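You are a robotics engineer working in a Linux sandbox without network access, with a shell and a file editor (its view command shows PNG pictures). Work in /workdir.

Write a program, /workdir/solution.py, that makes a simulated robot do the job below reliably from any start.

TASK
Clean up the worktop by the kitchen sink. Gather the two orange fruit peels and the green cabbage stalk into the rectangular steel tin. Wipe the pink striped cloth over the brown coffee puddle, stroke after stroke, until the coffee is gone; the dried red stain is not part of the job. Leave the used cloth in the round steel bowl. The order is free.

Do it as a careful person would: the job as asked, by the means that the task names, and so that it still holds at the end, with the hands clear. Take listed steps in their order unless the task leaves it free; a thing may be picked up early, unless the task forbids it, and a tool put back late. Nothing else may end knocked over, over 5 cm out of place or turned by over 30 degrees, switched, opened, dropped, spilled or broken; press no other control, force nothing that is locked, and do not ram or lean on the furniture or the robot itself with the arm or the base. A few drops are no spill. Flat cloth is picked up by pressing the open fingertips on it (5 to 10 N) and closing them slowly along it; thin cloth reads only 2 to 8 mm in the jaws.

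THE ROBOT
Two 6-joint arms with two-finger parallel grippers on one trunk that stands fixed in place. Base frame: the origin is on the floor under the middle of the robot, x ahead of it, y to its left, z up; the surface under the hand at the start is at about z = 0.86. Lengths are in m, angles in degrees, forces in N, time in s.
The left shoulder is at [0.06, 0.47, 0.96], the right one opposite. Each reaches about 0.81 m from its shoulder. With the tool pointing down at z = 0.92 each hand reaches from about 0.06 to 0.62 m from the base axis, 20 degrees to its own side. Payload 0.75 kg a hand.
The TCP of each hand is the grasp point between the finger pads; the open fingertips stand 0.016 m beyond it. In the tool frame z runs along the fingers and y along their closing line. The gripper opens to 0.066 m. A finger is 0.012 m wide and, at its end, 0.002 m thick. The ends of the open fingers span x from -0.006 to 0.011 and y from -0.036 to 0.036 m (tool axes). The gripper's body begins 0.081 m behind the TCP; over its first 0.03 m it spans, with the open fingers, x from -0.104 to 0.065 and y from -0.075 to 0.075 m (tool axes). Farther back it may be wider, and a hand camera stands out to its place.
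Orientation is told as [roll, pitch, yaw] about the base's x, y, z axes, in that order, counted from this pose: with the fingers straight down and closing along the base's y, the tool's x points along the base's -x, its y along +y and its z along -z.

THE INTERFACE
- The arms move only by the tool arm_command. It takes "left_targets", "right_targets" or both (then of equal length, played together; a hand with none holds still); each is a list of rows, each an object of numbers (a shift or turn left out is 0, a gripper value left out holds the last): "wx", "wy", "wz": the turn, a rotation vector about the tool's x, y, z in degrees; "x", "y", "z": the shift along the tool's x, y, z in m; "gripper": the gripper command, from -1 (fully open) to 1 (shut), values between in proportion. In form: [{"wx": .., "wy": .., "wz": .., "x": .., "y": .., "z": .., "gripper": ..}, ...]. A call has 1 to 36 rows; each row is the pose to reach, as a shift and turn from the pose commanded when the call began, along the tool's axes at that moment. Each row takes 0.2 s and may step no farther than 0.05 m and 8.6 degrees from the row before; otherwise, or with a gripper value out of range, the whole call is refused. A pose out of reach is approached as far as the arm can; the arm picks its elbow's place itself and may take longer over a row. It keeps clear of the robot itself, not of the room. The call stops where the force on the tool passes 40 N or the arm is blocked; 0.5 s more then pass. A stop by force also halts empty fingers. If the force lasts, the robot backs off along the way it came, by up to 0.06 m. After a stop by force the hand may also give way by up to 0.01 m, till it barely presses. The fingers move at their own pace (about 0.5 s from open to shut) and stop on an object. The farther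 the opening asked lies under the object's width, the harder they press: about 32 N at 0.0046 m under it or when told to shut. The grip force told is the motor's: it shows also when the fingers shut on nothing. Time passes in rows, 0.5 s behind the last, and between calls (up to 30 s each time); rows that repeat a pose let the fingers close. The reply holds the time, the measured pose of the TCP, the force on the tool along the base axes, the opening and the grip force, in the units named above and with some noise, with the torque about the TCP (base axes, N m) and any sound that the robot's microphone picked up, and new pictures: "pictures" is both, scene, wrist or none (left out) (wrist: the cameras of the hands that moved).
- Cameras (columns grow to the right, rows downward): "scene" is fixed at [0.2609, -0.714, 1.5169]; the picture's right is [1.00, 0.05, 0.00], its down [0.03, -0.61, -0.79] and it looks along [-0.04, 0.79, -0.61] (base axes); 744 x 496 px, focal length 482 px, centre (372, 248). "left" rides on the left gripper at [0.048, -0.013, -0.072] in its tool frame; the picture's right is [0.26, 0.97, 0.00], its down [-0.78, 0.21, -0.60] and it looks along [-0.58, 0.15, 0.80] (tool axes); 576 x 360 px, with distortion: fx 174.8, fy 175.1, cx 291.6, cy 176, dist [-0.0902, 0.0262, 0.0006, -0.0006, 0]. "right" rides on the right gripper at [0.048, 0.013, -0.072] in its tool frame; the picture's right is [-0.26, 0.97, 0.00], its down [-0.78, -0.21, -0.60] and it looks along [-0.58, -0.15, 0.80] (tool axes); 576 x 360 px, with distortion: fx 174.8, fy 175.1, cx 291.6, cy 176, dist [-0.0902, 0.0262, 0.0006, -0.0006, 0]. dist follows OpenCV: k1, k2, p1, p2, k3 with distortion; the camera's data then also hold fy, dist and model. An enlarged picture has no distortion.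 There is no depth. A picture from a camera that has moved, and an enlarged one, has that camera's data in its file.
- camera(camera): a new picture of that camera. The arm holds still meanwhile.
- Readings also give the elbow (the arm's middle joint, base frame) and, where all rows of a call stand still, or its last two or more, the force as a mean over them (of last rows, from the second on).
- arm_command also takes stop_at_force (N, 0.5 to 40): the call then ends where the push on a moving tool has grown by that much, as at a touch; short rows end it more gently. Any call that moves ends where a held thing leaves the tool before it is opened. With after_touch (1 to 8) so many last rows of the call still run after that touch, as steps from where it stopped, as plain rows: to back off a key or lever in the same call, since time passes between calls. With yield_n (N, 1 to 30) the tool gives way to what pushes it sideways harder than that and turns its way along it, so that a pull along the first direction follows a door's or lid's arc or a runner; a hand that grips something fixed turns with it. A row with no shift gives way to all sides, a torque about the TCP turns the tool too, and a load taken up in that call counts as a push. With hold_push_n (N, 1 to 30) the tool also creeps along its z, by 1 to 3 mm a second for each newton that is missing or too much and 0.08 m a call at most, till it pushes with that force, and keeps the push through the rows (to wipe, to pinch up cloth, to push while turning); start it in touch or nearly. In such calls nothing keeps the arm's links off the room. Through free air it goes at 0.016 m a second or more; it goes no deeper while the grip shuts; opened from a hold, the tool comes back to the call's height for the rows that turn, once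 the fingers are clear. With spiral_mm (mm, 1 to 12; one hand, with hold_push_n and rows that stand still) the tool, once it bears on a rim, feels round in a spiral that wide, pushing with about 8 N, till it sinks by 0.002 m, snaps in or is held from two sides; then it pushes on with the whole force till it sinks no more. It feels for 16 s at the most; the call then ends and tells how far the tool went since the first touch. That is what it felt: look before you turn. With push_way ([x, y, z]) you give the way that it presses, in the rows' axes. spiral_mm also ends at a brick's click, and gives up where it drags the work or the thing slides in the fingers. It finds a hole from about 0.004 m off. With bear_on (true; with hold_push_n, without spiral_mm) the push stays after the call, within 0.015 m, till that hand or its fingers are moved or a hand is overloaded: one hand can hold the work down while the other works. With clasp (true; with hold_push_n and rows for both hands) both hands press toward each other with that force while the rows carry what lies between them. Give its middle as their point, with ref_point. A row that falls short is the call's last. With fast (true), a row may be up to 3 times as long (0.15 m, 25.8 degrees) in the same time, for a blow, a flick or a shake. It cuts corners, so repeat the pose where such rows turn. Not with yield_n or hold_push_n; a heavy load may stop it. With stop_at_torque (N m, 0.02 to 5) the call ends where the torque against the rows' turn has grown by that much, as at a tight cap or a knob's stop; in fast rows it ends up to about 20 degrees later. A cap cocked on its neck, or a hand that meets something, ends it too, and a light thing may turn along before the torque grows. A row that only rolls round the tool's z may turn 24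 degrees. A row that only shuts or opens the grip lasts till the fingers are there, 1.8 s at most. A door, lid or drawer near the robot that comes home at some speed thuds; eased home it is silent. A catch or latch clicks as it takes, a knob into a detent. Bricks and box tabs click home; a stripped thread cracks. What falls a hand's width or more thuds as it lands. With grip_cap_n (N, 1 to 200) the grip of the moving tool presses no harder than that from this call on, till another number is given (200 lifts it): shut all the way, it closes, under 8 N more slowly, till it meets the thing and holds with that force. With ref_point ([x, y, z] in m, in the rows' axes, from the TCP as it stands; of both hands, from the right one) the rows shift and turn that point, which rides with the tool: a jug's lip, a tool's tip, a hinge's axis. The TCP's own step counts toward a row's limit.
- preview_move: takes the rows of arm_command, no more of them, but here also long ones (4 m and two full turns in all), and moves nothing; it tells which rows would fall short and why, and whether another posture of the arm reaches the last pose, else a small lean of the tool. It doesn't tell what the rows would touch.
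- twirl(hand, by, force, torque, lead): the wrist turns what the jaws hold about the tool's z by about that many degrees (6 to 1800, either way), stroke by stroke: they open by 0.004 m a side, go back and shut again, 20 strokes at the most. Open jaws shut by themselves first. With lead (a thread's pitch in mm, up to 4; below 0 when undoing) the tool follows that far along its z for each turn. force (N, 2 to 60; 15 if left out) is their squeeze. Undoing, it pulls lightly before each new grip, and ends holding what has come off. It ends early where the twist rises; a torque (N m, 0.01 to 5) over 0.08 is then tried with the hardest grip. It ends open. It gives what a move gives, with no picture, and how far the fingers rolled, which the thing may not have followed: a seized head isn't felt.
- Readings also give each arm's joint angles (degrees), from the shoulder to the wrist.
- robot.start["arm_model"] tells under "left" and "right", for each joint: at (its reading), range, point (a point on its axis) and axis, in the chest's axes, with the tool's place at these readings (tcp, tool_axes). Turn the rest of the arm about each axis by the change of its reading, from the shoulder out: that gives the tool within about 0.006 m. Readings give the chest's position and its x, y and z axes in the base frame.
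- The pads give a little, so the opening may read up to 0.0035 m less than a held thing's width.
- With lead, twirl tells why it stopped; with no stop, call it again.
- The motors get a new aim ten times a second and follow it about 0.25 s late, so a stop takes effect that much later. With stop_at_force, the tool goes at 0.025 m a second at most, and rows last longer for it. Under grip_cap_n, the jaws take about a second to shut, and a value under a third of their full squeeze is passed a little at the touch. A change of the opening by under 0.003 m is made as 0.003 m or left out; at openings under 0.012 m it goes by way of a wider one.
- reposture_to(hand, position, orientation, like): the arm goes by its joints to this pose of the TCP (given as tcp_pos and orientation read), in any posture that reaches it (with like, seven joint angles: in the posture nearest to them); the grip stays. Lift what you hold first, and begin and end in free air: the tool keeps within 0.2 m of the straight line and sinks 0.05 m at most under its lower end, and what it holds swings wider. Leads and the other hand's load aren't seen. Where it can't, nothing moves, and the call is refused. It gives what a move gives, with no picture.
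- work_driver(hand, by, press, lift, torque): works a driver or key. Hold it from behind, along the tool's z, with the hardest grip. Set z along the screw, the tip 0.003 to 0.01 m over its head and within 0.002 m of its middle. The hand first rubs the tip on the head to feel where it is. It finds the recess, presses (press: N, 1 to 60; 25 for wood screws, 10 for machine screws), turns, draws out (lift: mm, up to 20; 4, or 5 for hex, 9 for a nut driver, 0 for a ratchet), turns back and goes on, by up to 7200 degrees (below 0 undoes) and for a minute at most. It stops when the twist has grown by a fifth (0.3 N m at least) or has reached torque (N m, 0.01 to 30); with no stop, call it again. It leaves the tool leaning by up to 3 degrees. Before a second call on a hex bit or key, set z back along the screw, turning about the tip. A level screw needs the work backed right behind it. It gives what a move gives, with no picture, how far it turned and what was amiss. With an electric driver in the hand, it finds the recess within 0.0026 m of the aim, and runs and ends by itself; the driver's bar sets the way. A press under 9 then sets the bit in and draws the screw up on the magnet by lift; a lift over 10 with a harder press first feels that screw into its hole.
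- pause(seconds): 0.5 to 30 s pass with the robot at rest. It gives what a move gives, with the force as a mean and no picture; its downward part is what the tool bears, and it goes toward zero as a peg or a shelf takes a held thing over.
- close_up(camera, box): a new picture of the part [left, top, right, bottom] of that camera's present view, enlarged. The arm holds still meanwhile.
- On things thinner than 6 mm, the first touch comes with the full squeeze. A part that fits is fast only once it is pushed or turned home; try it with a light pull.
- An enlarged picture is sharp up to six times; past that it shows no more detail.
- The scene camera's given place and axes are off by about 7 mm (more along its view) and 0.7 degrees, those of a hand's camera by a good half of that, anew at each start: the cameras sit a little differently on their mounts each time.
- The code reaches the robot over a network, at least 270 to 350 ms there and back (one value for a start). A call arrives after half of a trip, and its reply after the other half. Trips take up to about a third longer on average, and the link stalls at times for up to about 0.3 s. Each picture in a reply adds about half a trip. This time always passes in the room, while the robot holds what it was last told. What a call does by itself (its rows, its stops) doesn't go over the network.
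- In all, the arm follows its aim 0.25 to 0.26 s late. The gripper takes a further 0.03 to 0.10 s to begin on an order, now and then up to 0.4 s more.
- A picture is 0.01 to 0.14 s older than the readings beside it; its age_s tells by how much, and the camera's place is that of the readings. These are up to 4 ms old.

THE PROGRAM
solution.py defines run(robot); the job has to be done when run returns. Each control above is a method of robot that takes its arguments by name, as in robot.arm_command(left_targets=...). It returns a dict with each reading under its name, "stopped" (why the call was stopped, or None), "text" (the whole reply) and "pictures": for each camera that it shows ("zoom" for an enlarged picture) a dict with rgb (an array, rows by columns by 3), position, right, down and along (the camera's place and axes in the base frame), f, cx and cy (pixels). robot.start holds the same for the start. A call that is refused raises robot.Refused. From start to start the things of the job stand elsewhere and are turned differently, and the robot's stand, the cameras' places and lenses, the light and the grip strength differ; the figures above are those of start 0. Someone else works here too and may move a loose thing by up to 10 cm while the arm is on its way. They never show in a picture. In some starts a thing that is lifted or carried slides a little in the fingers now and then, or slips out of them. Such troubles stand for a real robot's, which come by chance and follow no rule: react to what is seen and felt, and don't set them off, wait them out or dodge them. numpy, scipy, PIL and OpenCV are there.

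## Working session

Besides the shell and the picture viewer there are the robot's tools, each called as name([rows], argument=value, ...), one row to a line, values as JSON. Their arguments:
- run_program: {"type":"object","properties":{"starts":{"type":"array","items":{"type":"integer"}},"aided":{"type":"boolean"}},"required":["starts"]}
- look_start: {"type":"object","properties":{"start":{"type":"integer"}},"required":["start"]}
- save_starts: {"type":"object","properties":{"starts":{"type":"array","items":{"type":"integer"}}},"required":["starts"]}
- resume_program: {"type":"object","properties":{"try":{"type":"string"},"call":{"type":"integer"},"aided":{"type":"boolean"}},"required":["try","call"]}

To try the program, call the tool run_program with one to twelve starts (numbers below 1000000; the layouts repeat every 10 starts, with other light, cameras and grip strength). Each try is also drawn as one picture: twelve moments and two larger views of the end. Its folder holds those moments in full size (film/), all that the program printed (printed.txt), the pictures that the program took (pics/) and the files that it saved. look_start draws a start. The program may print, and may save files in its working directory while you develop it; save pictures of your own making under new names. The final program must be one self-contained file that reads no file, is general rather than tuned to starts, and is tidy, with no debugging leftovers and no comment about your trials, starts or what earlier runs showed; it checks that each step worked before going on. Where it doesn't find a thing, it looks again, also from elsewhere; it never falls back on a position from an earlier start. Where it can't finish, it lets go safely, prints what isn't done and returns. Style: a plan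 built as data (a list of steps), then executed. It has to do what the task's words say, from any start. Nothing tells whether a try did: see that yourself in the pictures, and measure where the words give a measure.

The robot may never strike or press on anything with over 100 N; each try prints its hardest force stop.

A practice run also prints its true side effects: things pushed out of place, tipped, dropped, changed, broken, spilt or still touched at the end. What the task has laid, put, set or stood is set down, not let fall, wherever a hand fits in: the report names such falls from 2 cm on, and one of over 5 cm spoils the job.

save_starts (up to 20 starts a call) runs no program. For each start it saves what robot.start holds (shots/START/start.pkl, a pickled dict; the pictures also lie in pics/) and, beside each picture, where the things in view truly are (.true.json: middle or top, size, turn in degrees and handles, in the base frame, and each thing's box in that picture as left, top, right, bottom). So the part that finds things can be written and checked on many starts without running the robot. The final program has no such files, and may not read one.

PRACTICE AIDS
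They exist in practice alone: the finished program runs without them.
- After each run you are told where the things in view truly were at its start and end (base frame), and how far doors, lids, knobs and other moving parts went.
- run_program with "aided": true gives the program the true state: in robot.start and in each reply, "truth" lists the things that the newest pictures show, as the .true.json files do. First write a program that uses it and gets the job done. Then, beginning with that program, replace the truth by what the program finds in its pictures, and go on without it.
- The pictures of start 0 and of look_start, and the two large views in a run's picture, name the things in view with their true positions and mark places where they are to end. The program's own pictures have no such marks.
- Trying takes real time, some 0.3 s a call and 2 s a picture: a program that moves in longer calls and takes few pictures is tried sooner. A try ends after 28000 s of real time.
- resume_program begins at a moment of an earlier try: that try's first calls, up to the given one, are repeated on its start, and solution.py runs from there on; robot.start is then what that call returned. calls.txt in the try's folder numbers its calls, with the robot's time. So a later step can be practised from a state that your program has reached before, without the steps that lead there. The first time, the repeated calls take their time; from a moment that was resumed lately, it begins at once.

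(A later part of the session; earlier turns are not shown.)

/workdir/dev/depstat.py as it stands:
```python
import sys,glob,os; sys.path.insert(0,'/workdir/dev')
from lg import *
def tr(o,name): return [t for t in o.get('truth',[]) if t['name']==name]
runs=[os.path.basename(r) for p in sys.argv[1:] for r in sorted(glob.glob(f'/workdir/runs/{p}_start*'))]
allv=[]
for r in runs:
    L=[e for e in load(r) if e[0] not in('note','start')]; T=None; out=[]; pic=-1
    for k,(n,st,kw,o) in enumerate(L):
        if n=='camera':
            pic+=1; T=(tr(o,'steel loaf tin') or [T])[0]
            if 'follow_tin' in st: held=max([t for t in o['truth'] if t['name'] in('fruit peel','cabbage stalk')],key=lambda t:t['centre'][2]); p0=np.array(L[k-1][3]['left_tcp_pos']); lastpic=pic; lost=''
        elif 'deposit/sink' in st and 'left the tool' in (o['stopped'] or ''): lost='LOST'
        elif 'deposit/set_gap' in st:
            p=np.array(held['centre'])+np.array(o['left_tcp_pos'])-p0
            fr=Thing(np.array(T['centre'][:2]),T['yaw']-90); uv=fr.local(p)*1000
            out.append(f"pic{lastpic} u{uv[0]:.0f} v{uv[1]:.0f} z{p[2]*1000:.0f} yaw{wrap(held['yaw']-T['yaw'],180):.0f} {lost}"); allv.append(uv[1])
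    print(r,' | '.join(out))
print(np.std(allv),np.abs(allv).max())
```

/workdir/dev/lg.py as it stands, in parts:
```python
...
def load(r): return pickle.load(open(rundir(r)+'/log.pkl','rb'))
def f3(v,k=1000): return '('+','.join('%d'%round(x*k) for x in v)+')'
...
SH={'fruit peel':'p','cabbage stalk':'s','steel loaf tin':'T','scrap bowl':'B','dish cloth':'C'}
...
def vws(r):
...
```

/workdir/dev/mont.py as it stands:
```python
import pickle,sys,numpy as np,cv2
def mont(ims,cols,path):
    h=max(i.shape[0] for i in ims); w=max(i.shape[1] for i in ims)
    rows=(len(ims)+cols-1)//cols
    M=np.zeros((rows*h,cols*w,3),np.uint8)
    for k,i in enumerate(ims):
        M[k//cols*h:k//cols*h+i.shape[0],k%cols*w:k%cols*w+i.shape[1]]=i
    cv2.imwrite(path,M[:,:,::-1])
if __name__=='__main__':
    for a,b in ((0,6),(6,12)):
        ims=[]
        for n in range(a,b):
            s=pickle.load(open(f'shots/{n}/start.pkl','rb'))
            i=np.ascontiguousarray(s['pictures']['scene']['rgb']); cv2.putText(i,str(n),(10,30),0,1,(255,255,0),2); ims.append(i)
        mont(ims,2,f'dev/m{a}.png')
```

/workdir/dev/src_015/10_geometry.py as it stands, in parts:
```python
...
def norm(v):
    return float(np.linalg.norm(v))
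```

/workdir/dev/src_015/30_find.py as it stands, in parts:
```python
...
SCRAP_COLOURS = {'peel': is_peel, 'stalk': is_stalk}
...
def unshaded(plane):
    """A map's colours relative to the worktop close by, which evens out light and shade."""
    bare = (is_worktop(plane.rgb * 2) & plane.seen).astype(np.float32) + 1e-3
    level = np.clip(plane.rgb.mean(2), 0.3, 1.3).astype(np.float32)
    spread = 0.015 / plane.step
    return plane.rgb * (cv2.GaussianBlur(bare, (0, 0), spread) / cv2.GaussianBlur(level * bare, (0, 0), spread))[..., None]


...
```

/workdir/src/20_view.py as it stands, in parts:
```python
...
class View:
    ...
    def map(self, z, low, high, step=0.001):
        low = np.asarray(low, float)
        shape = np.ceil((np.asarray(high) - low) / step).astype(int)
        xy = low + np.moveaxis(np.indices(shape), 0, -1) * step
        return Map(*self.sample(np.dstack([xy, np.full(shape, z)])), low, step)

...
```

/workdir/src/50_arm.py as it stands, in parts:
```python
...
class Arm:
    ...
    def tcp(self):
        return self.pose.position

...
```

```bash
cd /workdir && python dev/gripstat.py 017; python dev/depstat.py 017; cat dev/debug.py; ls runs | tail -20
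```

```text
62 sk0,0,0 el98 m(2,0,-4) g30/4 | sk0,0,0 el90 m(-1,-1,-1) g29/6 | sk18,22,2 el69 m(-5,3,-1) g30/6 | sk0,-15,0 el93 m(1,-1,-0) g29/5
63 sk0,0,0 el76 m(-0,-1,-2) g30/4 | sk0,0,0 el66 m(5,3,-0) g30/4 | sk54,36,-8 el90 m(-7,1,-3) g36/4 | sk0,-15,0 el77 m(0,-1,-0) g30/4
73 sk0,0,0 el78 m(-3,0,-3) g30/4 | sk0,0,0 el67 m(4,0,-0) g29/6 | sk55,37,-8 el93 m(-6,-0,-3) g38/3 | sk0,0,0 el58 m(2,-0,0) g30/3
83 sk0,0,0 el76 m(-0,-0,-2) g30/6 | sk0,0,0 el64 m(-2,-1,1) g30/4 | sk-13,-16,-15 el53 m(4,-10,-1) g32/6 | sk0,0,0 el63 m(-1,-2,-0) g29/5
017_start62 pic8 u44 v5 z874 yaw2  | pic14 u-37 v4 z874 yaw0  | pic23 u5 v5 z869 yaw-4 
017_start63 pic8 u33 v-2 z870 yaw2  | pic14 u19 v-1 z883 yaw2  | pic23 u23 v-3 z895 yaw-1 
017_start73 pic8 u32 v-4 z870 yaw2  | pic17 u-9 v5 z874 yaw-2  | pic26 u29 v-1 z883 yaw2 
017_start83 pic8 u42 v1 z875 yaw0  | pic14 u4 v-1 z871 yaw-1  | pic23 u4 v-1 z887 yaw0 
3.103965886006459 5.25152760748321


# ======== development wrapper (not part of the final program) ========
import pickle as _pk, traceback as _tb, sys as _sys, time as _time
_LOG = []
_run = run
def note(*a, **k):
    _LOG.append(('note', a, k))
class _Proxy:
    def __init__(s, r):
        s._r = r; s.start = r.start; s.Refused = r.Refused; _LOG.append(('start', '', {}, r.start))
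    def __getattr__(s, name):
        f = getattr(s._r, name)
        def call(**kw):
            fr = _sys._getframe(1); st = []
            while fr is not None and fr.f_code.co_name != 'run':
                st.append(fr.f_code.co_name); fr = fr.f_back
            out = f(**kw)
            _LOG.append((name, '/'.join(st[::-1]), kw, out))
            return out
        return call
def _plain(o):
    if hasattr(o, '__dataclass_fields__'): return {k: _plain(getattr(o, k)) for k in o.__dataclass_fields__}
    if isinstance(o, (list, tuple)): return [_plain(x) for x in o[:12]]
    if isinstance(o, np.ndarray) and o.size > 40: return ('array', o.shape, o.mean(0) if o.ndim == 2 else None)
    return o
def _spy(name):
    f = globals()[name]
    def g(*a, **k):
        r = f(*a, **k); note(name, _plain(r)); return r
    globals()[name] = g
for _n in ('find_tin', 'find_bowl', 'find_scraps', 'find_door', 'best_aim', 'best_grasp', 'find_patch', 'coffee_film', 'lies_in_bowl'):
    if _n in globals(): _spy(_n)
_take = Arm._take_in
def _take_in(self, picture, square):
    v = _take(self, picture, square)
    note('view', dict(side=self.side, off=self.offsets, true=(v.tcp, v.tool), white=v.white, tcp=np.array(self.reading('tcp_pos')), tool=self.read_tool, gap=self.gap, angles=self.pose.angles, mount=np.median(self.shifts,0) if self.shifts else np.zeros(3)))
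    return v
Arm._take_in = _take_in
_touch = Arm.note_touch
def _note_touch(self, miss):
    _touch(self, miss); note('touch', f'miss {miss*1000:.1f} offsets {np.degrees(self.offsets[:6]).round(1)} {self.offsets[6]*1000:.1f}')
Arm.note_touch = _note_touch
def run(robot):
    t0 = _time.process_time()
    try:
        _run(_Proxy(robot))
    except Exception:
        print(_tb.format_exc()[-900:])
    finally:
        _pk.dump(_LOG, open('log.pkl', 'wb'))
        print('cpu %.0f s' % (_time.process_time() - t0))

_follow = Job.follow_tin
_fit = fit_rim
def fit_rim(view, outline, z, guess, trust=0.0):
    r = _fit(view, outline, z, guess, trust)
    if trust: note('find_tin', _plain(r))
    return r
015_start50
015_start51
015_start55
015_start56
015_start57
015_start59
016_start60
016_start61
016_start62
016_start63
016_start64
016_start65
016_start66
016_start67
016_start68
016_start69
017_start62
017_start63
017_start73
017_start83
```

```bash
cd /workdir && python dev/lg.py 017_start73 0 200 | cut -c1-220 | head -150
```

```text
1 r attempt/find_appliances (243,-348,1121) (-1,-17,15) F (6,4,9) g66.1/0 
2 l attempt/find_appliances (243,94,1115) (2,-18,-17) F (6,-17,8) g66.1/0 
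3 PIC0 attempt/find_appliances TRUE p(326,56,867)122.0 T(398,211,890)-33.0 s(384,54,867)-90.0 p(458,62,867)-85.0 C(403,-253,861) B(421,-86,880)2.0
       find_door [0.508 0.062]
5 PIC1 find_vessels/look_from 
       find_door [0.506 0.062]
       find_tin (396,209)57° s0.51
       find_bowl (416,-87)-7° s0.34
       find_scraps p(455,60)-83° s0.87 p(325,53)-56° s0.91 s(382,53)-89° s0.79
7 PIC2 find_vessels/look_from 
       find_door [0.506 0.066]
       find_tin (397,211)55° s0.53
       find_bowl (417,-86)-2° s0.27
       find_scraps p(455,62)-87° s0.85 p(325,55)-57° s0.89 s(382,55)88° s0.78
9 PIC3 scraps_in_sight/look_from 
       find_door [0.506 0.064]
       find_tin (393,206)56° s0.39
       find_bowl (418,-89)-6° s0.23
       find_scraps p(456,62)-87° s0.87 p(326,54)-60° s0.91 s(383,54)89° s0.78
       best_grasp (327,53,876) -60,0,0 c2.2 t0.0
12 PIC4 come_down_on/sight 
       find_scraps p(323,54)-56° s0.84 s(379,54)88° s0.65
13 l grip/come_down_on (325,46,930) (3,-2,-64) F (1,-2,5) g49.0/0 
14 l grip/come_down_on (325,46,904) (3,-2,-64) F (2,-2,6) g49.0/0 
15 PIC5 come_down_on/sight 
       find_scraps p(322,55)-58° s0.75
16 l grip/sink (324,46,876) (3,-2,-64) F (-1,0,0) g49.0/0 row 10 (left hand): force
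17 l grip/sink (323,49,876) (3,-1,-64) F (-6,10,-2) g49.0/0 row 2 (left hand): force
18 l grip/close_on (323,49,880) (3,-1,-64) F (-8,13,0) g30.2/4 
       touch miss -3.4 offsets [-1.3  0.4 -0.4  2.8  2.2  1.3] 1.6
19 l gather_scrap/pick (322,51,888) (3,0,-63) F (1,0,-9) g30.2/5 
20 l gather_scrap/pick (324,48,984) (3,1,-63) F (1,-1,-8) g30.2/4 
21 PIC6 gather_scrap/deposit TRUE p(325,53,972)122.0^2 T(398,211,890)-33.0 s(384,54,867)-90.0 p(458,62,867)-85.0 C(403,-253,861) B(421,-86,880)2.0
       best_aim (374,184,884) -34,0,-5 c114.8 t19.8
23 PIC7 deposit/follow_tin TRUE p(375,176,1026)148.0^7 T(398,211,890)-33.0 s(384,54,867)-90.0 p(458,62,867)-85.0 C(403,-253,861) B(421,-86,880)2.0
       find_tin (394,210)56° s0.54
24 l gather_scrap/deposit (378,186,972) (-3,-4,-37) F (4,-4,6) g30.2/4 
25 PIC8 deposit/follow_tin TRUE p(378,188,961)149.0^6 T(398,211,890)-33.0 s(384,54,867)-90.0 p(458,62,867)-85.0 C(403,-253,861) B(421,-86,880)2.0
       find_tin (394,210)54° s0.41
26 l settle/follow (379,186,964) (-2,-3,-38) F (1,0,6) g30.2/4 
27 l deposit/sink (378,184,883) (-2,-2,-39) F (2,-1,8) g30.2/5 
28 l deposit/set_gap (377,184,881) (-2,-2,-39) F (-3,2,4) g39.2/0 
29 l gather_scrap/deposit (375,185,974) (-2,0,-39) F (1,-1,-8) g39.2/0 
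31 PIC9 scraps_in_sight/look_from TRUE p(378,186,871)147.0 T(398,211,890)-33.0 s(384,54,867)-90.0 p(458,62,867)-85.0 C(403,-253,861) B(421,-86,880)2.0
       find_door [0.508 0.066]
       find_tin (400,215)57° s0.57
       find_bowl (418,-89)-6° s0.23
       find_scraps p(457,63)-87° s0.87 s(383,55)89° s0.83
       best_grasp (383,53,876) -91,0,0 c4.0 t0.1
34 PIC10 come_down_on/sight 
       find_scraps s(379,55)89° s0.83
35 l grip/come_down_on (382,48,918) (3,1,-94) F (11,-16,2) g48.1/0 
36 l grip/come_down_on (381,46,903) (4,0,-94) F (11,-13,2) g48.1/0 
37 PIC11 come_down_on/sight 
       find_scraps s(380,56)89° s0.79
38 l grip/sink (380,45,889) (4,-1,-94) F (-7,10,-3) g48.1/0 row 8 (left hand): force
39 l grip/sink (379,46,886) (4,0,-94) F (-6,10,-4) g48.1/0 row 5 (left hand): force
40 l grip/sink (379,46,886) (4,0,-95) F (-6,7,-2) g48.1/0 row 5 (left hand): force
41 l grip/press_on (382,42,877) (4,-1,-95) F (-2,2,8) g48.2/1 
42 l grip/press_on (382,42,877) (4,-1,-95) F (-2,3,8) g48.2/1 
43 l grip/close_on (380,45,877) (4,0,-95) F (-5,8,0) g29.3/6 
       touch miss -0.4 offsets [-1.3  0.4 -0.4  2.8  2.2  1.3] 1.6
44 l gather_scrap/pick (379,46,888) (3,1,-94) F (-3,6,-6) g29.3/6 
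45 l gather_scrap/pick (381,45,984) (3,1,-94) F (-3,3,-7) g29.3/6 
46 PIC12 gather_scrap/deposit TRUE p(378,186,871)147.0 T(398,211,890)-33.0 s(382,55,975)-94.0^1 p(458,62,867)-85.0 C(403,-253,861) B(421,-86,880)2.0
       best_aim (390,207,896) -213,0,-10 c321.4 t0.0
48 PIC13 deposit/follow_tin TRUE p(378,186,871)147.0 T(398,211,890)-33.0 s(396,201,1023)145.0^9 p(458,62,867)-85.0 C(403,-253,861) B(421,-86,880)2.0
       find_tin (392,215)56° s0.29
51 PIC14 tin_has_moved/look_from TRUE p(378,186,871)147.0 T(398,211,890)-33.0 s(314,102,1110)-17.0^13 p(458,62,867)-85.0 C(403,-253,861) B(421,-86,880)2.0
       find_door None
       find_tin (399,215)56° s0.50
       find_bowl (417,-85)3° s0.28
       find_scraps 
52 PIC15 gather_scrap/deposit 
       best_aim (407,220,885) -34,-10,5 c269.8 t23.9
54 PIC16 deposit/follow_tin TRUE p(378,186,871)147.0 T(398,211,890)-33.0 s(408,217,1011)-35.0^10 p(458,62,867)-85.0 C(403,-253,861) B(421,-86,880)2.0
       find_tin (396,208)56° s0.55
55 l gather_scrap/deposit (410,210,977) (8,-14,-38) F (1,-1,5) g29.2/5 
56 PIC17 deposit/follow_tin TRUE p(378,186,871)147.0 T(398,211,890)-33.0 s(408,217,964)-35.0^13 p(458,62,867)-85.0 C(403,-253,861) B(421,-86,880)2.0
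       find_tin (396,209)56° s0.56
57 l settle/follow (405,207,962) (8,-12,-38) F (1,-1,5) g29.2/6 
58 l settle/follow (408,207,962) (8,-12,-38) F (0,0,6) g29.2/6 
59 l deposit/sink (409,208,888) (8,-12,-39) F (0,-2,8) g29.2/6 
60 l deposit/set_gap (409,209,887) (8,-12,-38) F (1,0,5) g38.2/0 
61 l gather_scrap/deposit (408,210,977) (8,-10,-38) F (1,-1,-8) g38.2/0 
63 PIC18 scraps_in_sight/look_from TRUE p(378,185,871)147.0 T(399,211,890)-34.0 s(408,217,871)-36.0 p(458,62,867)-85.0 C(403,-253,861) B(421,-86,880)2.0
       find_door [0.508 0.066]
       find_tin (401,214)58° s0.55
       find_bowl (418,-88)2° s0.24
       find_scraps p(457,63)-87° s0.88
       best_grasp (449,65,880) -212,37,-8 c723.8 t190.0
67 PIC19 come_down_on/sight 
       find_scraps p(453,69)-87° s0.85
68 l grip/come_down_on (403,71,936) (-10,39,142) F (-8,11,3) g66.1/0 
69 l grip/come_down_on (422,63,908) (-10,39,141) F (-8,12,3) g66.1/0 
70 PIC20 come_down_on/sight 
       find_scraps p(453,68)-85° s0.86
71 l grip/sink (443,53,882) (-10,39,142) F (8,-11,2) g65.9/0 row 12 (left hand): force
72 l grip/sink (443,53,882) (-10,39,141) F (0,1,1) g66.1/0 row 4 (left hand): force
73 l grip/close_on (441,53,881) (-10,39,141) F (4,-6,0) g38.0/3 
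       touch miss -2.9 offsets [-1.3  0.4 -0.5  2.8  2.3  1.3] 1.6
74 l pick/draw_out (333,10,881) (-11,38,141) F (7,-15,-5) g34.7/7 
75 l draw_out/set_gap (333,10,882) (-11,38,141) F (4,-13,-5) g54.7/0 
79 PIC21 scraps_in_sight/look_from TRUE p(378,185,871)147.0 T(399,211,890)-34.0 s(408,217,871)-36.0 p(356,13,867)-66.0 C(403,-253,861) B(421,-86,880)2.0
       find_door [0.51  0.064]
       find_tin (401,215)58° s0.56
       find_bowl (418,-88)-11° s0.24
       find_scraps p(356,13)-66° s0.92
       best_grasp (356,12,876) -66,0,0 c4.0 t0.0
82 PIC22 come_down_on/sight 
       find_scraps p(352,13)-66° s0.88
83 l grip/come_down_on (355,5,920) (3,-1,-69) F (4,-9,5) g49.9/0 
84 l grip/come_down_on (355,4,902) (3,-2,-69) F (4,-5,5) g49.9/0 
85 PIC23 come_down_on/sight 
       find_scraps p(352,13)-67° s0.80
86 l grip/sink (353,4,877) (3,-2,-69) F (-7,13,-3) g49.9/0 row 10 (left hand): force
87 l grip/sink (353,5,880) (3,-1,-69) F (-9,16,-4) g49.9/0 row 2 (left hand): force
88 l grip/press_on (354,2,877) (3,-2,-70) F (-2,3,4) g49.9/0 
89 l grip/press_on (354,2,877) (3,-2,-70) F (4,-5,10) g49.7/0 
90 l grip/close_on (352,5,877) (3,-1,-70) F (-8,14,0) g29.7/3 
       touch miss -0.0 offsets [-1.3  0.4 -0.5  2.8  2.3  1.3] 1.6
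91 l gather_scrap/pick (352,6,892) (3,0,-70) F (-5,9,-5) g29.7/3 
92 l gather_scrap/pick (353,4,1001) (3,-2,-69) F (-15,25,-9) g29.7/3 
93 PIC24 gather_scrap/deposit TRUE p(378,185,871)147.0 T(399,211,890)-34.0 s(408,217,871)-36.0 p(355,11,991)-68.0^1 C(403,-253,861) B(421,-86,880)2.0
       best_aim (387,194,893) -32,0,0 c301.3 t6.3
95 PIC25 deposit/follow_tin TRUE p(378,185,871)147.0 T(399,211,890)-34.0 s(408,217,871)-36.0 p(390,188,1009)-33.0^1 C(403,-253,861) B(421,-86,880)2.0
       find_tin (395,208)57° s0.40
96 l gather_scrap/deposit (386,184,966) (2,-3,-35) F (8,-7,3) g29.7/4 
97 PIC26 deposit/follow_tin TRUE p(378,185,871)147.0 T(399,211,890)-34.0 s(408,217,871)-36.0 p(385,188,955)-32.0^2 C(403,-253,861) B(421,-86,880)2.0
       find_tin (394,209)56° s0.41
98 l settle/follow (383,183,963) (2,-3,-37) F (7,-6,4) g29.7/3 
99 l deposit/sink (384,181,900) (2,-3,-38) F (0,-1,5) g29.7/3 
100 l deposit/sink (383,183,894) (2,-3,-38) F (3,-2,8) g29.9/3 
101 l deposit/set_gap (383,183,894) (2,-3,-38) F (-1,1,6) g38.5/0 
102 l gather_scrap/deposit (383,185,973) (3,0,-38) F (1,-2,-9) g38.7/0 
```

```bash
cd /workdir && cat dev/lg.py | head -70; cat runs/017_start73/*.txt | head -5; ls runs/017_start73
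```

```text
import sys,glob,os; sys.path.insert(0,'/workdir/dev')
from load import *
def rundir(r):
    r=str(r)
    if os.path.isdir(f'/workdir/runs/{r}'): return f'/workdir/runs/{r}'
    return sorted(glob.glob(f'/workdir/runs/*_start{r}'))[-1]
def load(r): return pickle.load(open(rundir(r)+'/log.pkl','rb'))
def f3(v,k=1000): return '('+','.join('%d'%round(x*k) for x in v)+')'
def th(d): return 'None' if d is None else f"{d['kind'][:1]}{f3(d['xy'])}{d['yaw']:.0f}° s{d['score']:.2f}"
def fmt(n,r):
    if n in('find_tin','find_bowl'): return th(r)
    if n=='find_scraps': return ' '.join(th(x) for x in r)
    if n in('best_aim','best_grasp'): return 'None' if r is None else f"{f3(r['pose']['position'])} {r['pose']['yaw']:.0f},{r['pose']['lean']:.0f},{r['pose']['roll']:.0f} c{r['cost']*1000:.1f} t{r['tight']*1000:.1f}"
    if n=='view': return f"tilt {None if r['tilt'] is None else np.degrees(r['tilt']).round(1)} h {r['h']*1000:.1f}"
    return str(r)[:150]
SH={'fruit peel':'p','cabbage stalk':'s','steel loaf tin':'T','scrap bowl':'B','dish cloth':'C'}
def truth(o): return ' '.join(f"{SH[t['name']]}{f3(t['centre'])}{t.get('yaw','')}"+(f"^{t['tilt']}" if t.get('tilt') else '') for t in o.get('truth',[]) if t['name'] in SH)
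def dump(r,a=0,b=10**6,skip=('travel','settle')):
    L=load(r); k=0; pic=-1; last=''
    for e in L:
        if e[0]=='note':
            if a<=k<=b and e[1][0]!='view': print('      ',e[1][0],fmt(*e[1]))
            continue
        n,st,kw,o=e
        if n=='start': continue
        k+=1
        if n=='camera': pic+=1
        if not a<=k<=b: continue
        s=[x for x in st.split('/') if x not in('play','glide','move','run','<lambda>','<genexpr>','<listcomp>')]
        if n=='camera':
            t=truth(o); print(k,f'PIC{pic}','/'.join(s[-3:-1]),'TRUE '+t if t!=last else ''); last=t; continue
        if s and s[-1] in skip and not o['stopped']: continue
        h='left' if 'left_targets' in kw else 'right'
        print(k,h[0],'/'.join(s[-2:]),f3(o[h+'_tcp_pos']),f3(o[h+'_orientation'],1),'F',f3(o[h+'_contact_force'],1),'g%.1f/%.0f'%(o[h+'_finger_gap']*1000,o[h+'_grasp_force']),(o['stopped'] or '').split(';')[0].replace('the force on the tool changed by as much as was asked','force').replace('stopped in ',''))
def vws(r):
    L=load(r); out=[]; o=None
    for e in L:
        if e[0] in('camera',): o=e[3]; st=e[1]; pend=True
        elif e[0]=='note' and e[1][0]=='view' and o is not None and pend:
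            d=e[1][1]; p=o['pictures'][d['side']]
            v=View(p,d['tcp'],d['tool'],d['gap']).as_from(*d['true']); v.eye=v.eye+v.tool@d.get('mount',np.zeros(3)); v.white=d['white']; v.clear=v.past_fingers(d['gap'],0.001) if np.any(d.get('mount',0)) else v.clear; v.st=st; v.d=d; v.o=o; v.notes=[]; out.append(v); pend=False
        elif e[0]=='note' and out: out[-1].notes.append(e[1])
    return out
def overlay(v,k=1):
    im=cv2.resize(v.rgb,None,fx=k,fy=k,interpolation=cv2.INTER_CUBIC)
    def dr(xy,z,c): cv2.polylines(im,[((v.project(np.c_[xy,np.full(len(xy),z)]).clip(-2000,2000)+.5)*k*8-4).astype(np.int32)],True,c,1,cv2.LINE_AA,3)
    def dense(P): return np.vstack([np.linspace(a,b,8) for a,b in zip(P,np.roll(P,-1,0))])
    for n,r in v.notes:
        if n=='find_tin': dr(dense(rect(r['xy'],r['yaw'],0.157,0.072)),TOP+TIN[2],(255,255,0) if r['score']>0.3 else (255,0,0))
        if n=='find_bowl': dr(r['xy']+bowl_outline()[:,:2],TOP+BOWL_HEIGHT,(0,255,255) if r['score']>0.27 else (255,0,0))
        if n=='find_scraps':
            for s in r: dr(Thing(s['xy'],s['yaw']).place(SCRAP_OUTLINE),TOP+0.014,(0,0,255))
    return im
def sheet(r,sel=None,cols=3,k=1,path='/workdir/dev/z.png'):
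    V=vws(r); ims=[]
    for i in (range(len(V)) if sel is None else sel):
        if i>=len(V): continue
        im=overlay(V[i],k); cv2.putText(im,f"{i} {'/'.join(V[i].st.split('/')[-3:-1])}",(4,im.shape[0]-8),0,0.5,(255,255,0),1); ims.append(im)
    mont(ims,cols,path)
if __name__=='__main__':
    dump(sys.argv[1],*map(int,sys.argv[2:4]),skip=() if len(sys.argv)>4 else ('travel','settle'))
1 2.4 s arm_command
2 4.2 s arm_command
3 4.5 s camera
4 6.9 s arm_command
5 7.2 s camera
calls.txt
film
film.png
log.pkl
pics
printed.txt
solution.py
```

```bash
cd /workdir && cat > dev/moved.py <<'E'
# lists moves of things between consecutive pictures while they rest (not in a hand)
import sys,glob,os; sys.path.insert(0,'/workdir/dev')
from lg import *
for d in sorted(glob.glob('/workdir/runs/*')):
    r=os.path.basename(d)
    if not any(r.startswith(p) for p in sys.argv[1:]) or not os.path.exists(d+'/log.pkl'): continue
    try: L=load(r)
    except Exception as e: continue
    last={}; k=0; out=[]; low=False
    for e in L:
        if e[0]=='note': continue
        n,st,kw,o=e
        if n!='start': k+=1
        if n=='arm_command':
            h='left' if 'left_targets' in kw else 'right'
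            if o[h+'_tcp_pos'][2]<0.93: 
                for key in last: last[key][1]=last[key][1] or np.linalg.norm(np.array(o[h+'_tcp_pos'][:2])-last[key][0][:2])<0.12
            if 'left the tool' in (o['stopped'] or ''): out.append(f'call {k} LEFT TOOL')
            if 'sound' in o['text'].lower() or 'thud' in o['text']: out.append(f'call {k} '+[l for l in o['text'].split('\n') if 'sound' in l.lower() or 'thud' in l][0][:80])
        ts=[t for t in o.get('truth',[]) if t['name'] in SH]
        for t in ts:
            c=np.array(t['centre']); nm=SH[t['name']]
            if nm=='p':
                same=[q for q in last if q[0]=='p']
                key=min(same,key=lambda q:np.linalg.norm(last[q][0]-c)) if len(same)==2 or (same and np.linalg.norm(last[same[0]][0]-c)<0.005) else 'p%d'%len(same)
            else: key=nm
            if key in last and not last[key][1] and last[key][0][2]<0.9 and np.linalg.norm(last[key][0]-c)>0.008: out.append(f'call {k} {key} {f3(last[key][0])}->{f3(c)}')
            if key not in last or np.linalg.norm(last[key][0]-c)>0.002 or n=='camera': last[key]=[c,False]
    print(r,k,'calls',out)
E
python dev/moved.py 01 | cut -c1-400
```

```text
010_start4 36 calls ['call 21 C (378,-282,865)->(374,-266,920)']
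011_start3 140 calls ['call 25 p0 (325,59,876)->(327,54,972)', 'call 45 s (386,56,879)->(387,53,970)', 'call 79 LEFT TOOL', 'call 94 p1 (471,38,871)->(371,63,975)', 'call 98 p0 (378,189,871)->(370,180,944)', 'call 99 p0 (378,189,871)->(370,181,943)', 'call 100 p0 (388,187,871)->(375,181,884)', 'call 101 p0 (388,187,871)->(375,181,885)', 'call 102 p0 (375,181,885)->(388,187,871)', 'call 102 p0 (388
011_start4 112 calls ['call 19 p0 (264,124,879)->(267,121,975)', 'call 41 s (329,109,877)->(332,106,975)', 'call 62 p1 (402,119,875)->(323,128,973)', 'call 64 p0 (323,269,871)->(362,315,1019)', 'call 65 p0 (323,269,871)->(362,316,1019)', 'call 66 p0 (323,269,871)->(359,301,955)', 'call 67 p0 (323,269,871)->(359,302,955)', 'call 68 p0 (323,269,871)->(357,299,949)', 'call 69 LEFT TOOL', 'call 69 p0 
012_start32 137 calls ['call 20 p0 (280,103,879)->(281,100,975)', 'call 49 s (338,101,884)->(338,83,973)', 'call 73 p1 (397,99,876)->(380,80,972)', 'call 123 C (351,-278,865)->(344,-263,926)']
012_start33 125 calls ['call 19 p0 (328,59,878)->(330,53,974)', 'call 40 s (386,53,886)->(386,39,988)', 'call 75 p1 (445,65,883)->(425,48,985)', 'call 77 p0 (381,193,871)->(354,220,1005)', 'call 78 p0 (381,193,871)->(404,225,1023)', 'call 79 p0 (381,193,871)->(407,224,1014)', 'call 80 p0 (381,193,871)->(407,224,1014)', 'call 81 p0 (381,193,871)->(401,217,948)', 'call 82 p0 (381,193,871)->(401,217,
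012_start38 113 calls ['call 19 p0 (221,53,880)->(219,67,972)', 'call 65 s (268,83,877)->(236,67,975)', 'call 98 C (319,-333,865)->(314,-318,928)']
013_start40 111 calls ['call 19 p0 (272,109,878)->(275,103,975)', 'call 58 s (327,109,876)->(331,104,975)', 'call 98 p1 (325,128,877)->(326,125,976)', 'call 101 p0 (338,297,871)->(375,265,1022)', 'call 102 p0 (338,297,871)->(375,266,1023)', 'call 103 p0 (338,297,871)->(373,266,966)', 'call 107 p0 (338,297,871)->(369,257,1022)', 'call 108 p0 (338,297,871)->(371,260,948)', 'call 109 p0 (338,297,871)
013_start42 101 calls ['call 20 p0 (278,103,877)->(279,100,976)', 'call 56 s (326,110,875)->(328,107,977)']
013_start44 108 calls ['call 19 p0 (267,123,879)->(271,117,973)', 'call 40 s (333,107,877)->(337,103,974)']
013_start48 119 calls ['call 34 p0 (296,33,879)->(298,29,972)', 'call 62 s (314,77,880)->(297,56,969)']
014_start42 92 calls ['call 20 p0 (277,103,878)->(278,101,976)', 'call 42 s (334,108,876)->(337,104,976)', 'call 83 p1 (323,120,876)->(305,100,974)', 'call 91 p0 (299,215,871)->(337,219,871)', 'call 92 p0 (337,219,871)->(299,215,871)', 'call 92 p0 (299,215,871)->(337,219,871)']
014_start43 93 calls ['call 19 p0 (323,57,878)->(326,52,970)', 'call 45 s (383,55,880)->(383,50,980)', 'call 69 p1 (463,56,868)->(359,13,867)', 'call 84 p1 (354,14,880)->(355,11,991)', 'call 86 p0 (379,185,871)->(412,220,1006)', 'call 87 p0 (379,185,871)->(412,221,1006)', 'call 88 p0 (379,185,871)->(408,224,955)', 'call 89 p0 (379,185,871)->(408,224,955)', 'call 90 p0 (379,185,871)->(406,221,953)'
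014_start44 87 calls ['call 19 p0 (265,120,877)->(270,114,971)', 'call 41 s (333,106,877)->(336,101,976)', 'call 79 p1 (323,157,877)->(310,133,969)', 'call 81 p0 (315,263,871)->(346,293,1018)', 'call 82 p0 (315,263,871)->(346,293,1018)', 'call 83 p0 (315,263,871)->(349,290,965)', 'call 84 p0 (315,263,871)->(349,290,965)', 'call 85 p0 (315,263,871)->(348,288,890)', 'call 86 p0 (315,263,871)->(345,2
014_start48 89 calls ['call 19 p0 (229,45,885)->(217,18,983)', 'call 43 s (289,69,878)->(291,65,975)', 'call 80 p1 (304,89,877)->(272,78,975)', 'call 88 p0 (269,202,871)->(300,197,879)', 'call 89 p0 (300,197,879)->(269,202,871)', 'call 89 p0 (269,202,871)->(300,197,879)']
015_start50 144 calls ['call 33 p0 (269,110,878)->(272,106,975)', 'call 54 s (330,107,876)->(333,104,972)', 'call 92 p1 (321,116,878)->(325,112,974)', 'call 95 p0 (330,312,871)->(370,271,1019)', 'call 96 p0 (330,312,871)->(369,272,1020)', 'call 97 p0 (330,312,871)->(362,276,961)', 'call 98 p0 (330,312,871)->(362,276,961)', 'call 99 p0 (330,312,871)->(367,276,954)', 'call 100 p0 (330,312,871)->(366
015_start51 138 calls ['call 20 p0 (326,51,878)->(330,45,972)', 'call 29 p0 (375,232,884)->(374,223,871)', 'call 43 s (389,59,877)->(384,51,978)', 'call 52 LEFT TOOL', 'call 78 p1 (438,49,883)->(425,37,958)', 'call 82 p0 (374,223,871)->(379,265,1013)', 'call 83 p0 (374,223,871)->(380,263,1012)', 'call 84 p0 (374,223,871)->(380,263,1012)', 'call 85 p0 (374,223,871)->(384,258,954)', 'call 86 p0 (374
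015_start55 151 calls ['call 20 p0 (232,103,878)->(234,98,974)', 'call 42 s (286,107,878)->(288,104,976)', 'call 64 p0 (229,183,871)->(256,99,867)', 'call 65 p0 (256,99,867)->(229,183,871)', 'call 65 p0 (229,183,871)->(256,99,867)', 'call 66 p0 (256,99,867)->(229,183,871)', 'call 66 p0 (229,183,871)->(256,99,867)', 'call 67 p0 (256,99,867)->(229,183,871)', 'call 67 p0 (229,183,871)->(256,99,867)',
015_start56 129 calls ['call 19 p0 (276,53,875)->(279,48,975)', 'call 40 s (334,57,874)->(335,55,978)', 'call 79 p1 (325,78,879)->(326,75,973)', 'call 81 p0 (327,272,871)->(350,234,1027)', 'call 82 p0 (327,272,871)->(350,235,1027)', 'call 83 p0 (327,272,871)->(348,244,964)', 'call 84 p0 (327,272,871)->(348,244,964)', 'call 85 p0 (327,272,871)->(353,245,951)', 'call 86 p0 (327,272,871)->(354,246,88
015_start57 127 calls ['call 19 p0 (272,147,881)->(274,144,977)', 'call 40 s (282,59,877)->(285,55,977)', 'call 78 p1 (273,69,877)->(275,66,976)', 'call 80 p0 (294,306,871)->(307,274,1026)', 'call 81 p0 (294,306,871)->(307,275,1026)', 'call 82 p0 (294,306,871)->(306,277,961)', 'call 83 p0 (294,306,871)->(306,277,961)', 'call 84 p0 (294,306,871)->(304,276,885)', 'call 85 p0 (293,307,871)->(304,276,
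015_start59 174 calls ['call 20 p0 (281,152,880)->(282,149,977)', 'call 22 p1 (302,243,867)->(365,352,1027)', 'call 41 p0 (295,252,882)->(275,264,976)', 'call 49 p1 (364,358,871)->(358,359,885)', 'call 50 p1 (358,359,885)->(364,358,871)', 'call 50 p1 (364,358,871)->(358,359,885)', 'call 51 p1 (358,359,885)->(364,358,871)', 'call 51 p1 (364,358,871)->(358,359,885)', 'call 52 p1 (358,359,885)->(364,
016_start60 137 calls ['call 21 p0 (272,110,878)->(276,103,975)', 'call 44 s (333,108,878)->(335,104,973)', 'call 85 p1 (321,116,877)->(323,114,976)', 'call 95 p0 (347,297,871)->(373,267,885)', 'call 96 p0 (373,267,885)->(347,297,871)', 'call 96 p0 (347,297,871)->(371,269,885)', 'call 97 p0 (371,269,885)->(347,297,871)', 'call 97 p0 (347,297,871)->(371,269,885)', 'call 98 p0 (371,269,885)->(347,29
016_start61 138 calls ['call 20 p0 (327,53,876)->(331,48,975)', 'call 43 s (382,59,878)->(379,56,973)', 'call 85 p1 (387,56,885)->(390,47,984)', 'call 88 p0 (380,230,871)->(389,252,1021)', 'call 89 p0 (380,230,871)->(393,254,1019)', 'call 90 p0 (380,230,871)->(393,254,1019)', 'call 91 p0 (380,230,871)->(388,247,962)', 'call 92 p0 (380,230,871)->(388,247,962)', 'call 93 p0 (380,230,871)->(388,245,9
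016_start62 149 calls ['call 35 p0 (273,104,877)->(274,99,976)', 'call 57 s (329,108,877)->(331,103,975)', 'call 98 p1 (321,123,877)->(303,103,973)', 'call 106 p0 (295,216,871)->(330,217,876)', 'call 107 p0 (290,216,871)->(330,218,871)', 'call 108 p0 (330,218,871)->(290,216,871)', 'call 108 p0 (290,216,871)->(330,218,871)', 'call 109 p0 (330,218,871)->(290,216,871)', 'call 109 p0 (290,216,871)->(3
016_start63 148 calls ['call 20 p0 (324,59,876)->(326,54,974)', 'call 59 s (376,59,877)->(378,55,982)', 'call 83 p1 (475,50,867)->(479,41,867)', 'call 134 C (414,-330,863)->(396,-312,918)']
016_start64 134 calls ['call 20 p0 (264,123,879)->(267,119,975)', 'call 42 s (333,103,883)->(331,77,988)', 'call 84 p1 (320,156,878)->(309,129,971)', 'call 86 p0 (321,272,871)->(346,297,1020)', 'call 87 p0 (321,272,871)->(346,297,1021)', 'call 88 p0 (321,272,871)->(350,292,968)', 'call 89 p0 (321,272,871)->(350,292,968)', 'call 90 p0 (321,272,871)->(349,290,953)', 'call 91 p0 (321,272,871)->(347,2
016_start65 138 calls ['call 20 p0 (227,102,879)->(229,98,975)', 'call 46 s (282,106,878)->(285,102,975)', 'call 85 p1 (297,107,877)->(300,103,975)', 'call 94 p0 (229,183,871)->(266,181,879)', 'call 95 p0 (266,181,879)->(229,183,871)', 'call 95 p0 (229,183,871)->(265,181,879)', 'call 96 p0 (265,181,879)->(229,183,871)', 'call 96 p0 (229,183,871)->(265,181,879)', 'call 97 p0 (265,181,879)->(229,183
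016_start66 137 calls ['call 20 p0 (278,50,879)->(280,46,972)', 'call 43 s (334,57,878)->(335,55,974)', 'call 83 p1 (326,80,876)->(329,76,976)', 'call 86 p0 (322,282,871)->(300,248,1024)', 'call 87 p0 (322,282,871)->(338,259,1025)', 'call 88 p0 (322,282,871)->(345,254,1019)', 'call 89 p0 (322,282,871)->(345,253,1019)', 'call 90 p0 (322,282,871)->(348,250,956)', 'call 91 p0 (322,282,871)->(348,250,
016_start67 131 calls ['call 20 p0 (271,149,880)->(273,146,976)', 'call 42 s (283,57,876)->(285,53,976)', 'call 81 p1 (271,73,877)->(250,78,973)', 'call 83 p0 (291,316,871)->(304,268,1021)', 'call 84 p0 (291,316,871)->(304,269,1021)', 'call 85 p0 (291,316,871)->(302,274,957)', 'call 86 p0 (291,316,871)->(301,274,957)', 'call 87 p0 (291,316,871)->(302,272,947)', 'call 88 p0 (291,316,871)->(300,268,
016_start68 137 calls ['call 20 p0 (226,55,879)->(222,62,973)', 'call 45 s (285,69,878)->(260,58,974)', 'call 87 p1 (295,100,878)->(275,94,974)', 'call 95 p0 (270,202,871)->(301,198,885)', 'call 96 p0 (301,198,885)->(270,202,871)', 'call 96 p0 (270,202,871)->(301,198,885)', 'call 97 p0 (301,198,885)->(270,202,871)', 'call 97 p0 (270,202,871)->(301,198,885)', 'call 98 p0 (301,198,885)->(270,202,871
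016_start69 133 calls ['call 21 p0 (279,153,881)->(280,151,976)', 'call 23 p1 (302,243,867)->(365,355,1027)', 'call 43 p0 (301,247,884)->(302,244,975)', 'call 51 p1 (364,356,871)->(365,353,885)', 'call 52 p1 (365,353,885)->(364,356,871)', 'call 52 p1 (364,356,871)->(365,353,885)', 'call 53 p1 (365,353,885)->(364,356,871)', 'call 53 p1 (364,356,871)->(365,353,885)', 'call 54 p1 (365,353,885)->(364,
017_start62 92 calls ['call 21 p0 (274,102,880)->(275,99,976)', 'call 43 s (329,107,880)->(332,102,975)', 'call 83 p1 (322,122,879)->(304,101,973)', 'call 90 p0 (294,213,871)->(332,216,871)', 'call 91 p0 (291,213,871)->(332,216,871)', 'call 92 p0 (332,216,871)->(287,215,871)', 'call 92 p0 (287,215,871)->(331,216,871)']
017_start63 96 calls ['call 20 p0 (324,57,878)->(326,54,971)', 'call 46 s (384,56,876)->(384,55,975)', 'call 69 p1 (462,52,867)->(357,9,867)', 'call 87 p1 (352,15,874)->(338,37,971)', 'call 89 p0 (378,184,871)->(387,195,1027)', 'call 90 p0 (378,184,871)->(387,196,1027)', 'call 91 p0 (378,184,871)->(385,194,966)', 'call 92 p0 (378,184,871)->(385,194,965)', 'call 93 p0 (378,184,871)->(384,194,951)',
017_start73 102 calls ['call 20 p0 (323,57,876)->(325,53,972)', 'call 45 s (380,57,879)->(382,55,974)', 'call 74 p1 (461,57,867)->(357,13,867)', 'call 92 p1 (354,12,882)->(355,11,991)', 'call 94 p0 (378,185,871)->(390,188,1009)', 'call 95 p0 (378,185,871)->(390,188,1009)', 'call 96 p0 (378,185,871)->(386,188,956)', 'call 97 p0 (378,185,871)->(385,188,955)', 'call 98 p0 (378,185,871)->(382,188,953)
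017_start83 95 calls ['call 20 p0 (325,57,880)->(327,53,974)', 'call 44 s (382,55,881)->(384,52,979)', 'call 84 p1 (378,49,882)->(380,46,983)', 'call 87 p0 (374,170,871)->(395,206,1022)', 'call 88 p0 (374,170,871)->(396,213,1026)', 'call 89 p0 (374,170,871)->(396,213,1026)', 'call 90 p0 (374,170,871)->(399,206,961)', 'call 91 p0 (374,170,871)->(399,207,961)', 'call 92 p0 (374,170,871)->(394,205,95
```

```bash
cd /workdir && cp -r src dev/src_017 && cat dev/load.py | head -20 && cat > dev/tintest.py <<'E'
import sys,glob,os; sys.path.insert(0,'/workdir/dev')
from lg import *
res=[]; ims=[]
for d in sorted(glob.glob('/workdir/runs/01[567]*')):
    r=os.path.basename(d)
    for v in vws(r):
        if 'follow_tin' not in v.st or v.tcp[2]<1.0: continue
        for t in v.o['truth']:
            if t['name'] in('fruit peel','cabbage stalk') and t['centre'][2]<0.9:
                T=[x for x in v.o['truth'] if x['name']=='steel loaf tin']
                if not T or np.linalg.norm(np.subtract(T[0]['centre'],t['centre'])[:2])>0.06: continue
                c=np.array(t['centre']); pl=v.map(c[2],c[:2]-0.04,c[:2]+0.04)
                kind='peel' if 'peel' in t['name'] else 'stalk'
                a=[]
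                for rgb in (cv2.blur(pl.rgb,(3,3)),cv2.blur(unshaded(pl),(3,3)),cv2.blur(pl.rgb,(3,3))*2):
                    a.append(int((SCRAP_COLOURS[kind](rgb)&pl.seen).sum()))
                res.append((r[4:],kind[0],a)); ims.append(cv2.resize((pl.rgb*160*pl.seen[...,None]).clip(0,255).astype(np.uint8),None,fx=1.2,fy=1.2))
for k in 'ps':
    A=np.array([x[2] for x in res if x[1]==k]); print(k,len(A),np.percentile(A,[0,5,25,50,100],axis=0).T.round())
mont(ims,12,'/workdir/dev/z.png')
E
python dev/tintest.py
```

```text
import sys,glob,pickle,time; sys.path.insert(0,'/workdir/dev')
from mont import mont
exec(''.join(open(f).read() for f in sorted(glob.glob('/workdir/src/*.py'))))
def pics(run):
    L=pickle.load(open(f'/workdir/runs/{run}/log.pkl','rb'));last={}
    hand=None
    for t,o in L:
        last={**last,**o}
        for c,p in o['pictures'].items():
            if c=='scene': continue
            if c!='zoom': hand=c
            yield t,c,hand,p,last
def raw(p,o,h,D=np.eye(3)):
    v=View(p,np.array(o[h+'_tcp_pos']),turn('xyz',o[h+'_orientation'])@FINGERS_DOWN,o[h+'_finger_gap']); return v.as_from(v.tcp,D@v.tool)
def views(n):
    """corrected views of the survey set"""
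    import os
    f=f'/workdir/dev/cache{n}.pkl'
    P=list(pics(f'006_start{n}'))
    if not os.path.exists(f):
p 42 [[ 354.  531.  841. 1122. 2111.]
 [1085. 1586. 1833. 1972. 3549.]
 [1037. 1337. 1588. 1774. 3137.]]
s 17 [[ 235.  360.  730.  980. 1275.]
 [ 373.  454. 1169. 1340. 1844.]
 [ 397.  467. 1092. 1258. 1676.]]
```

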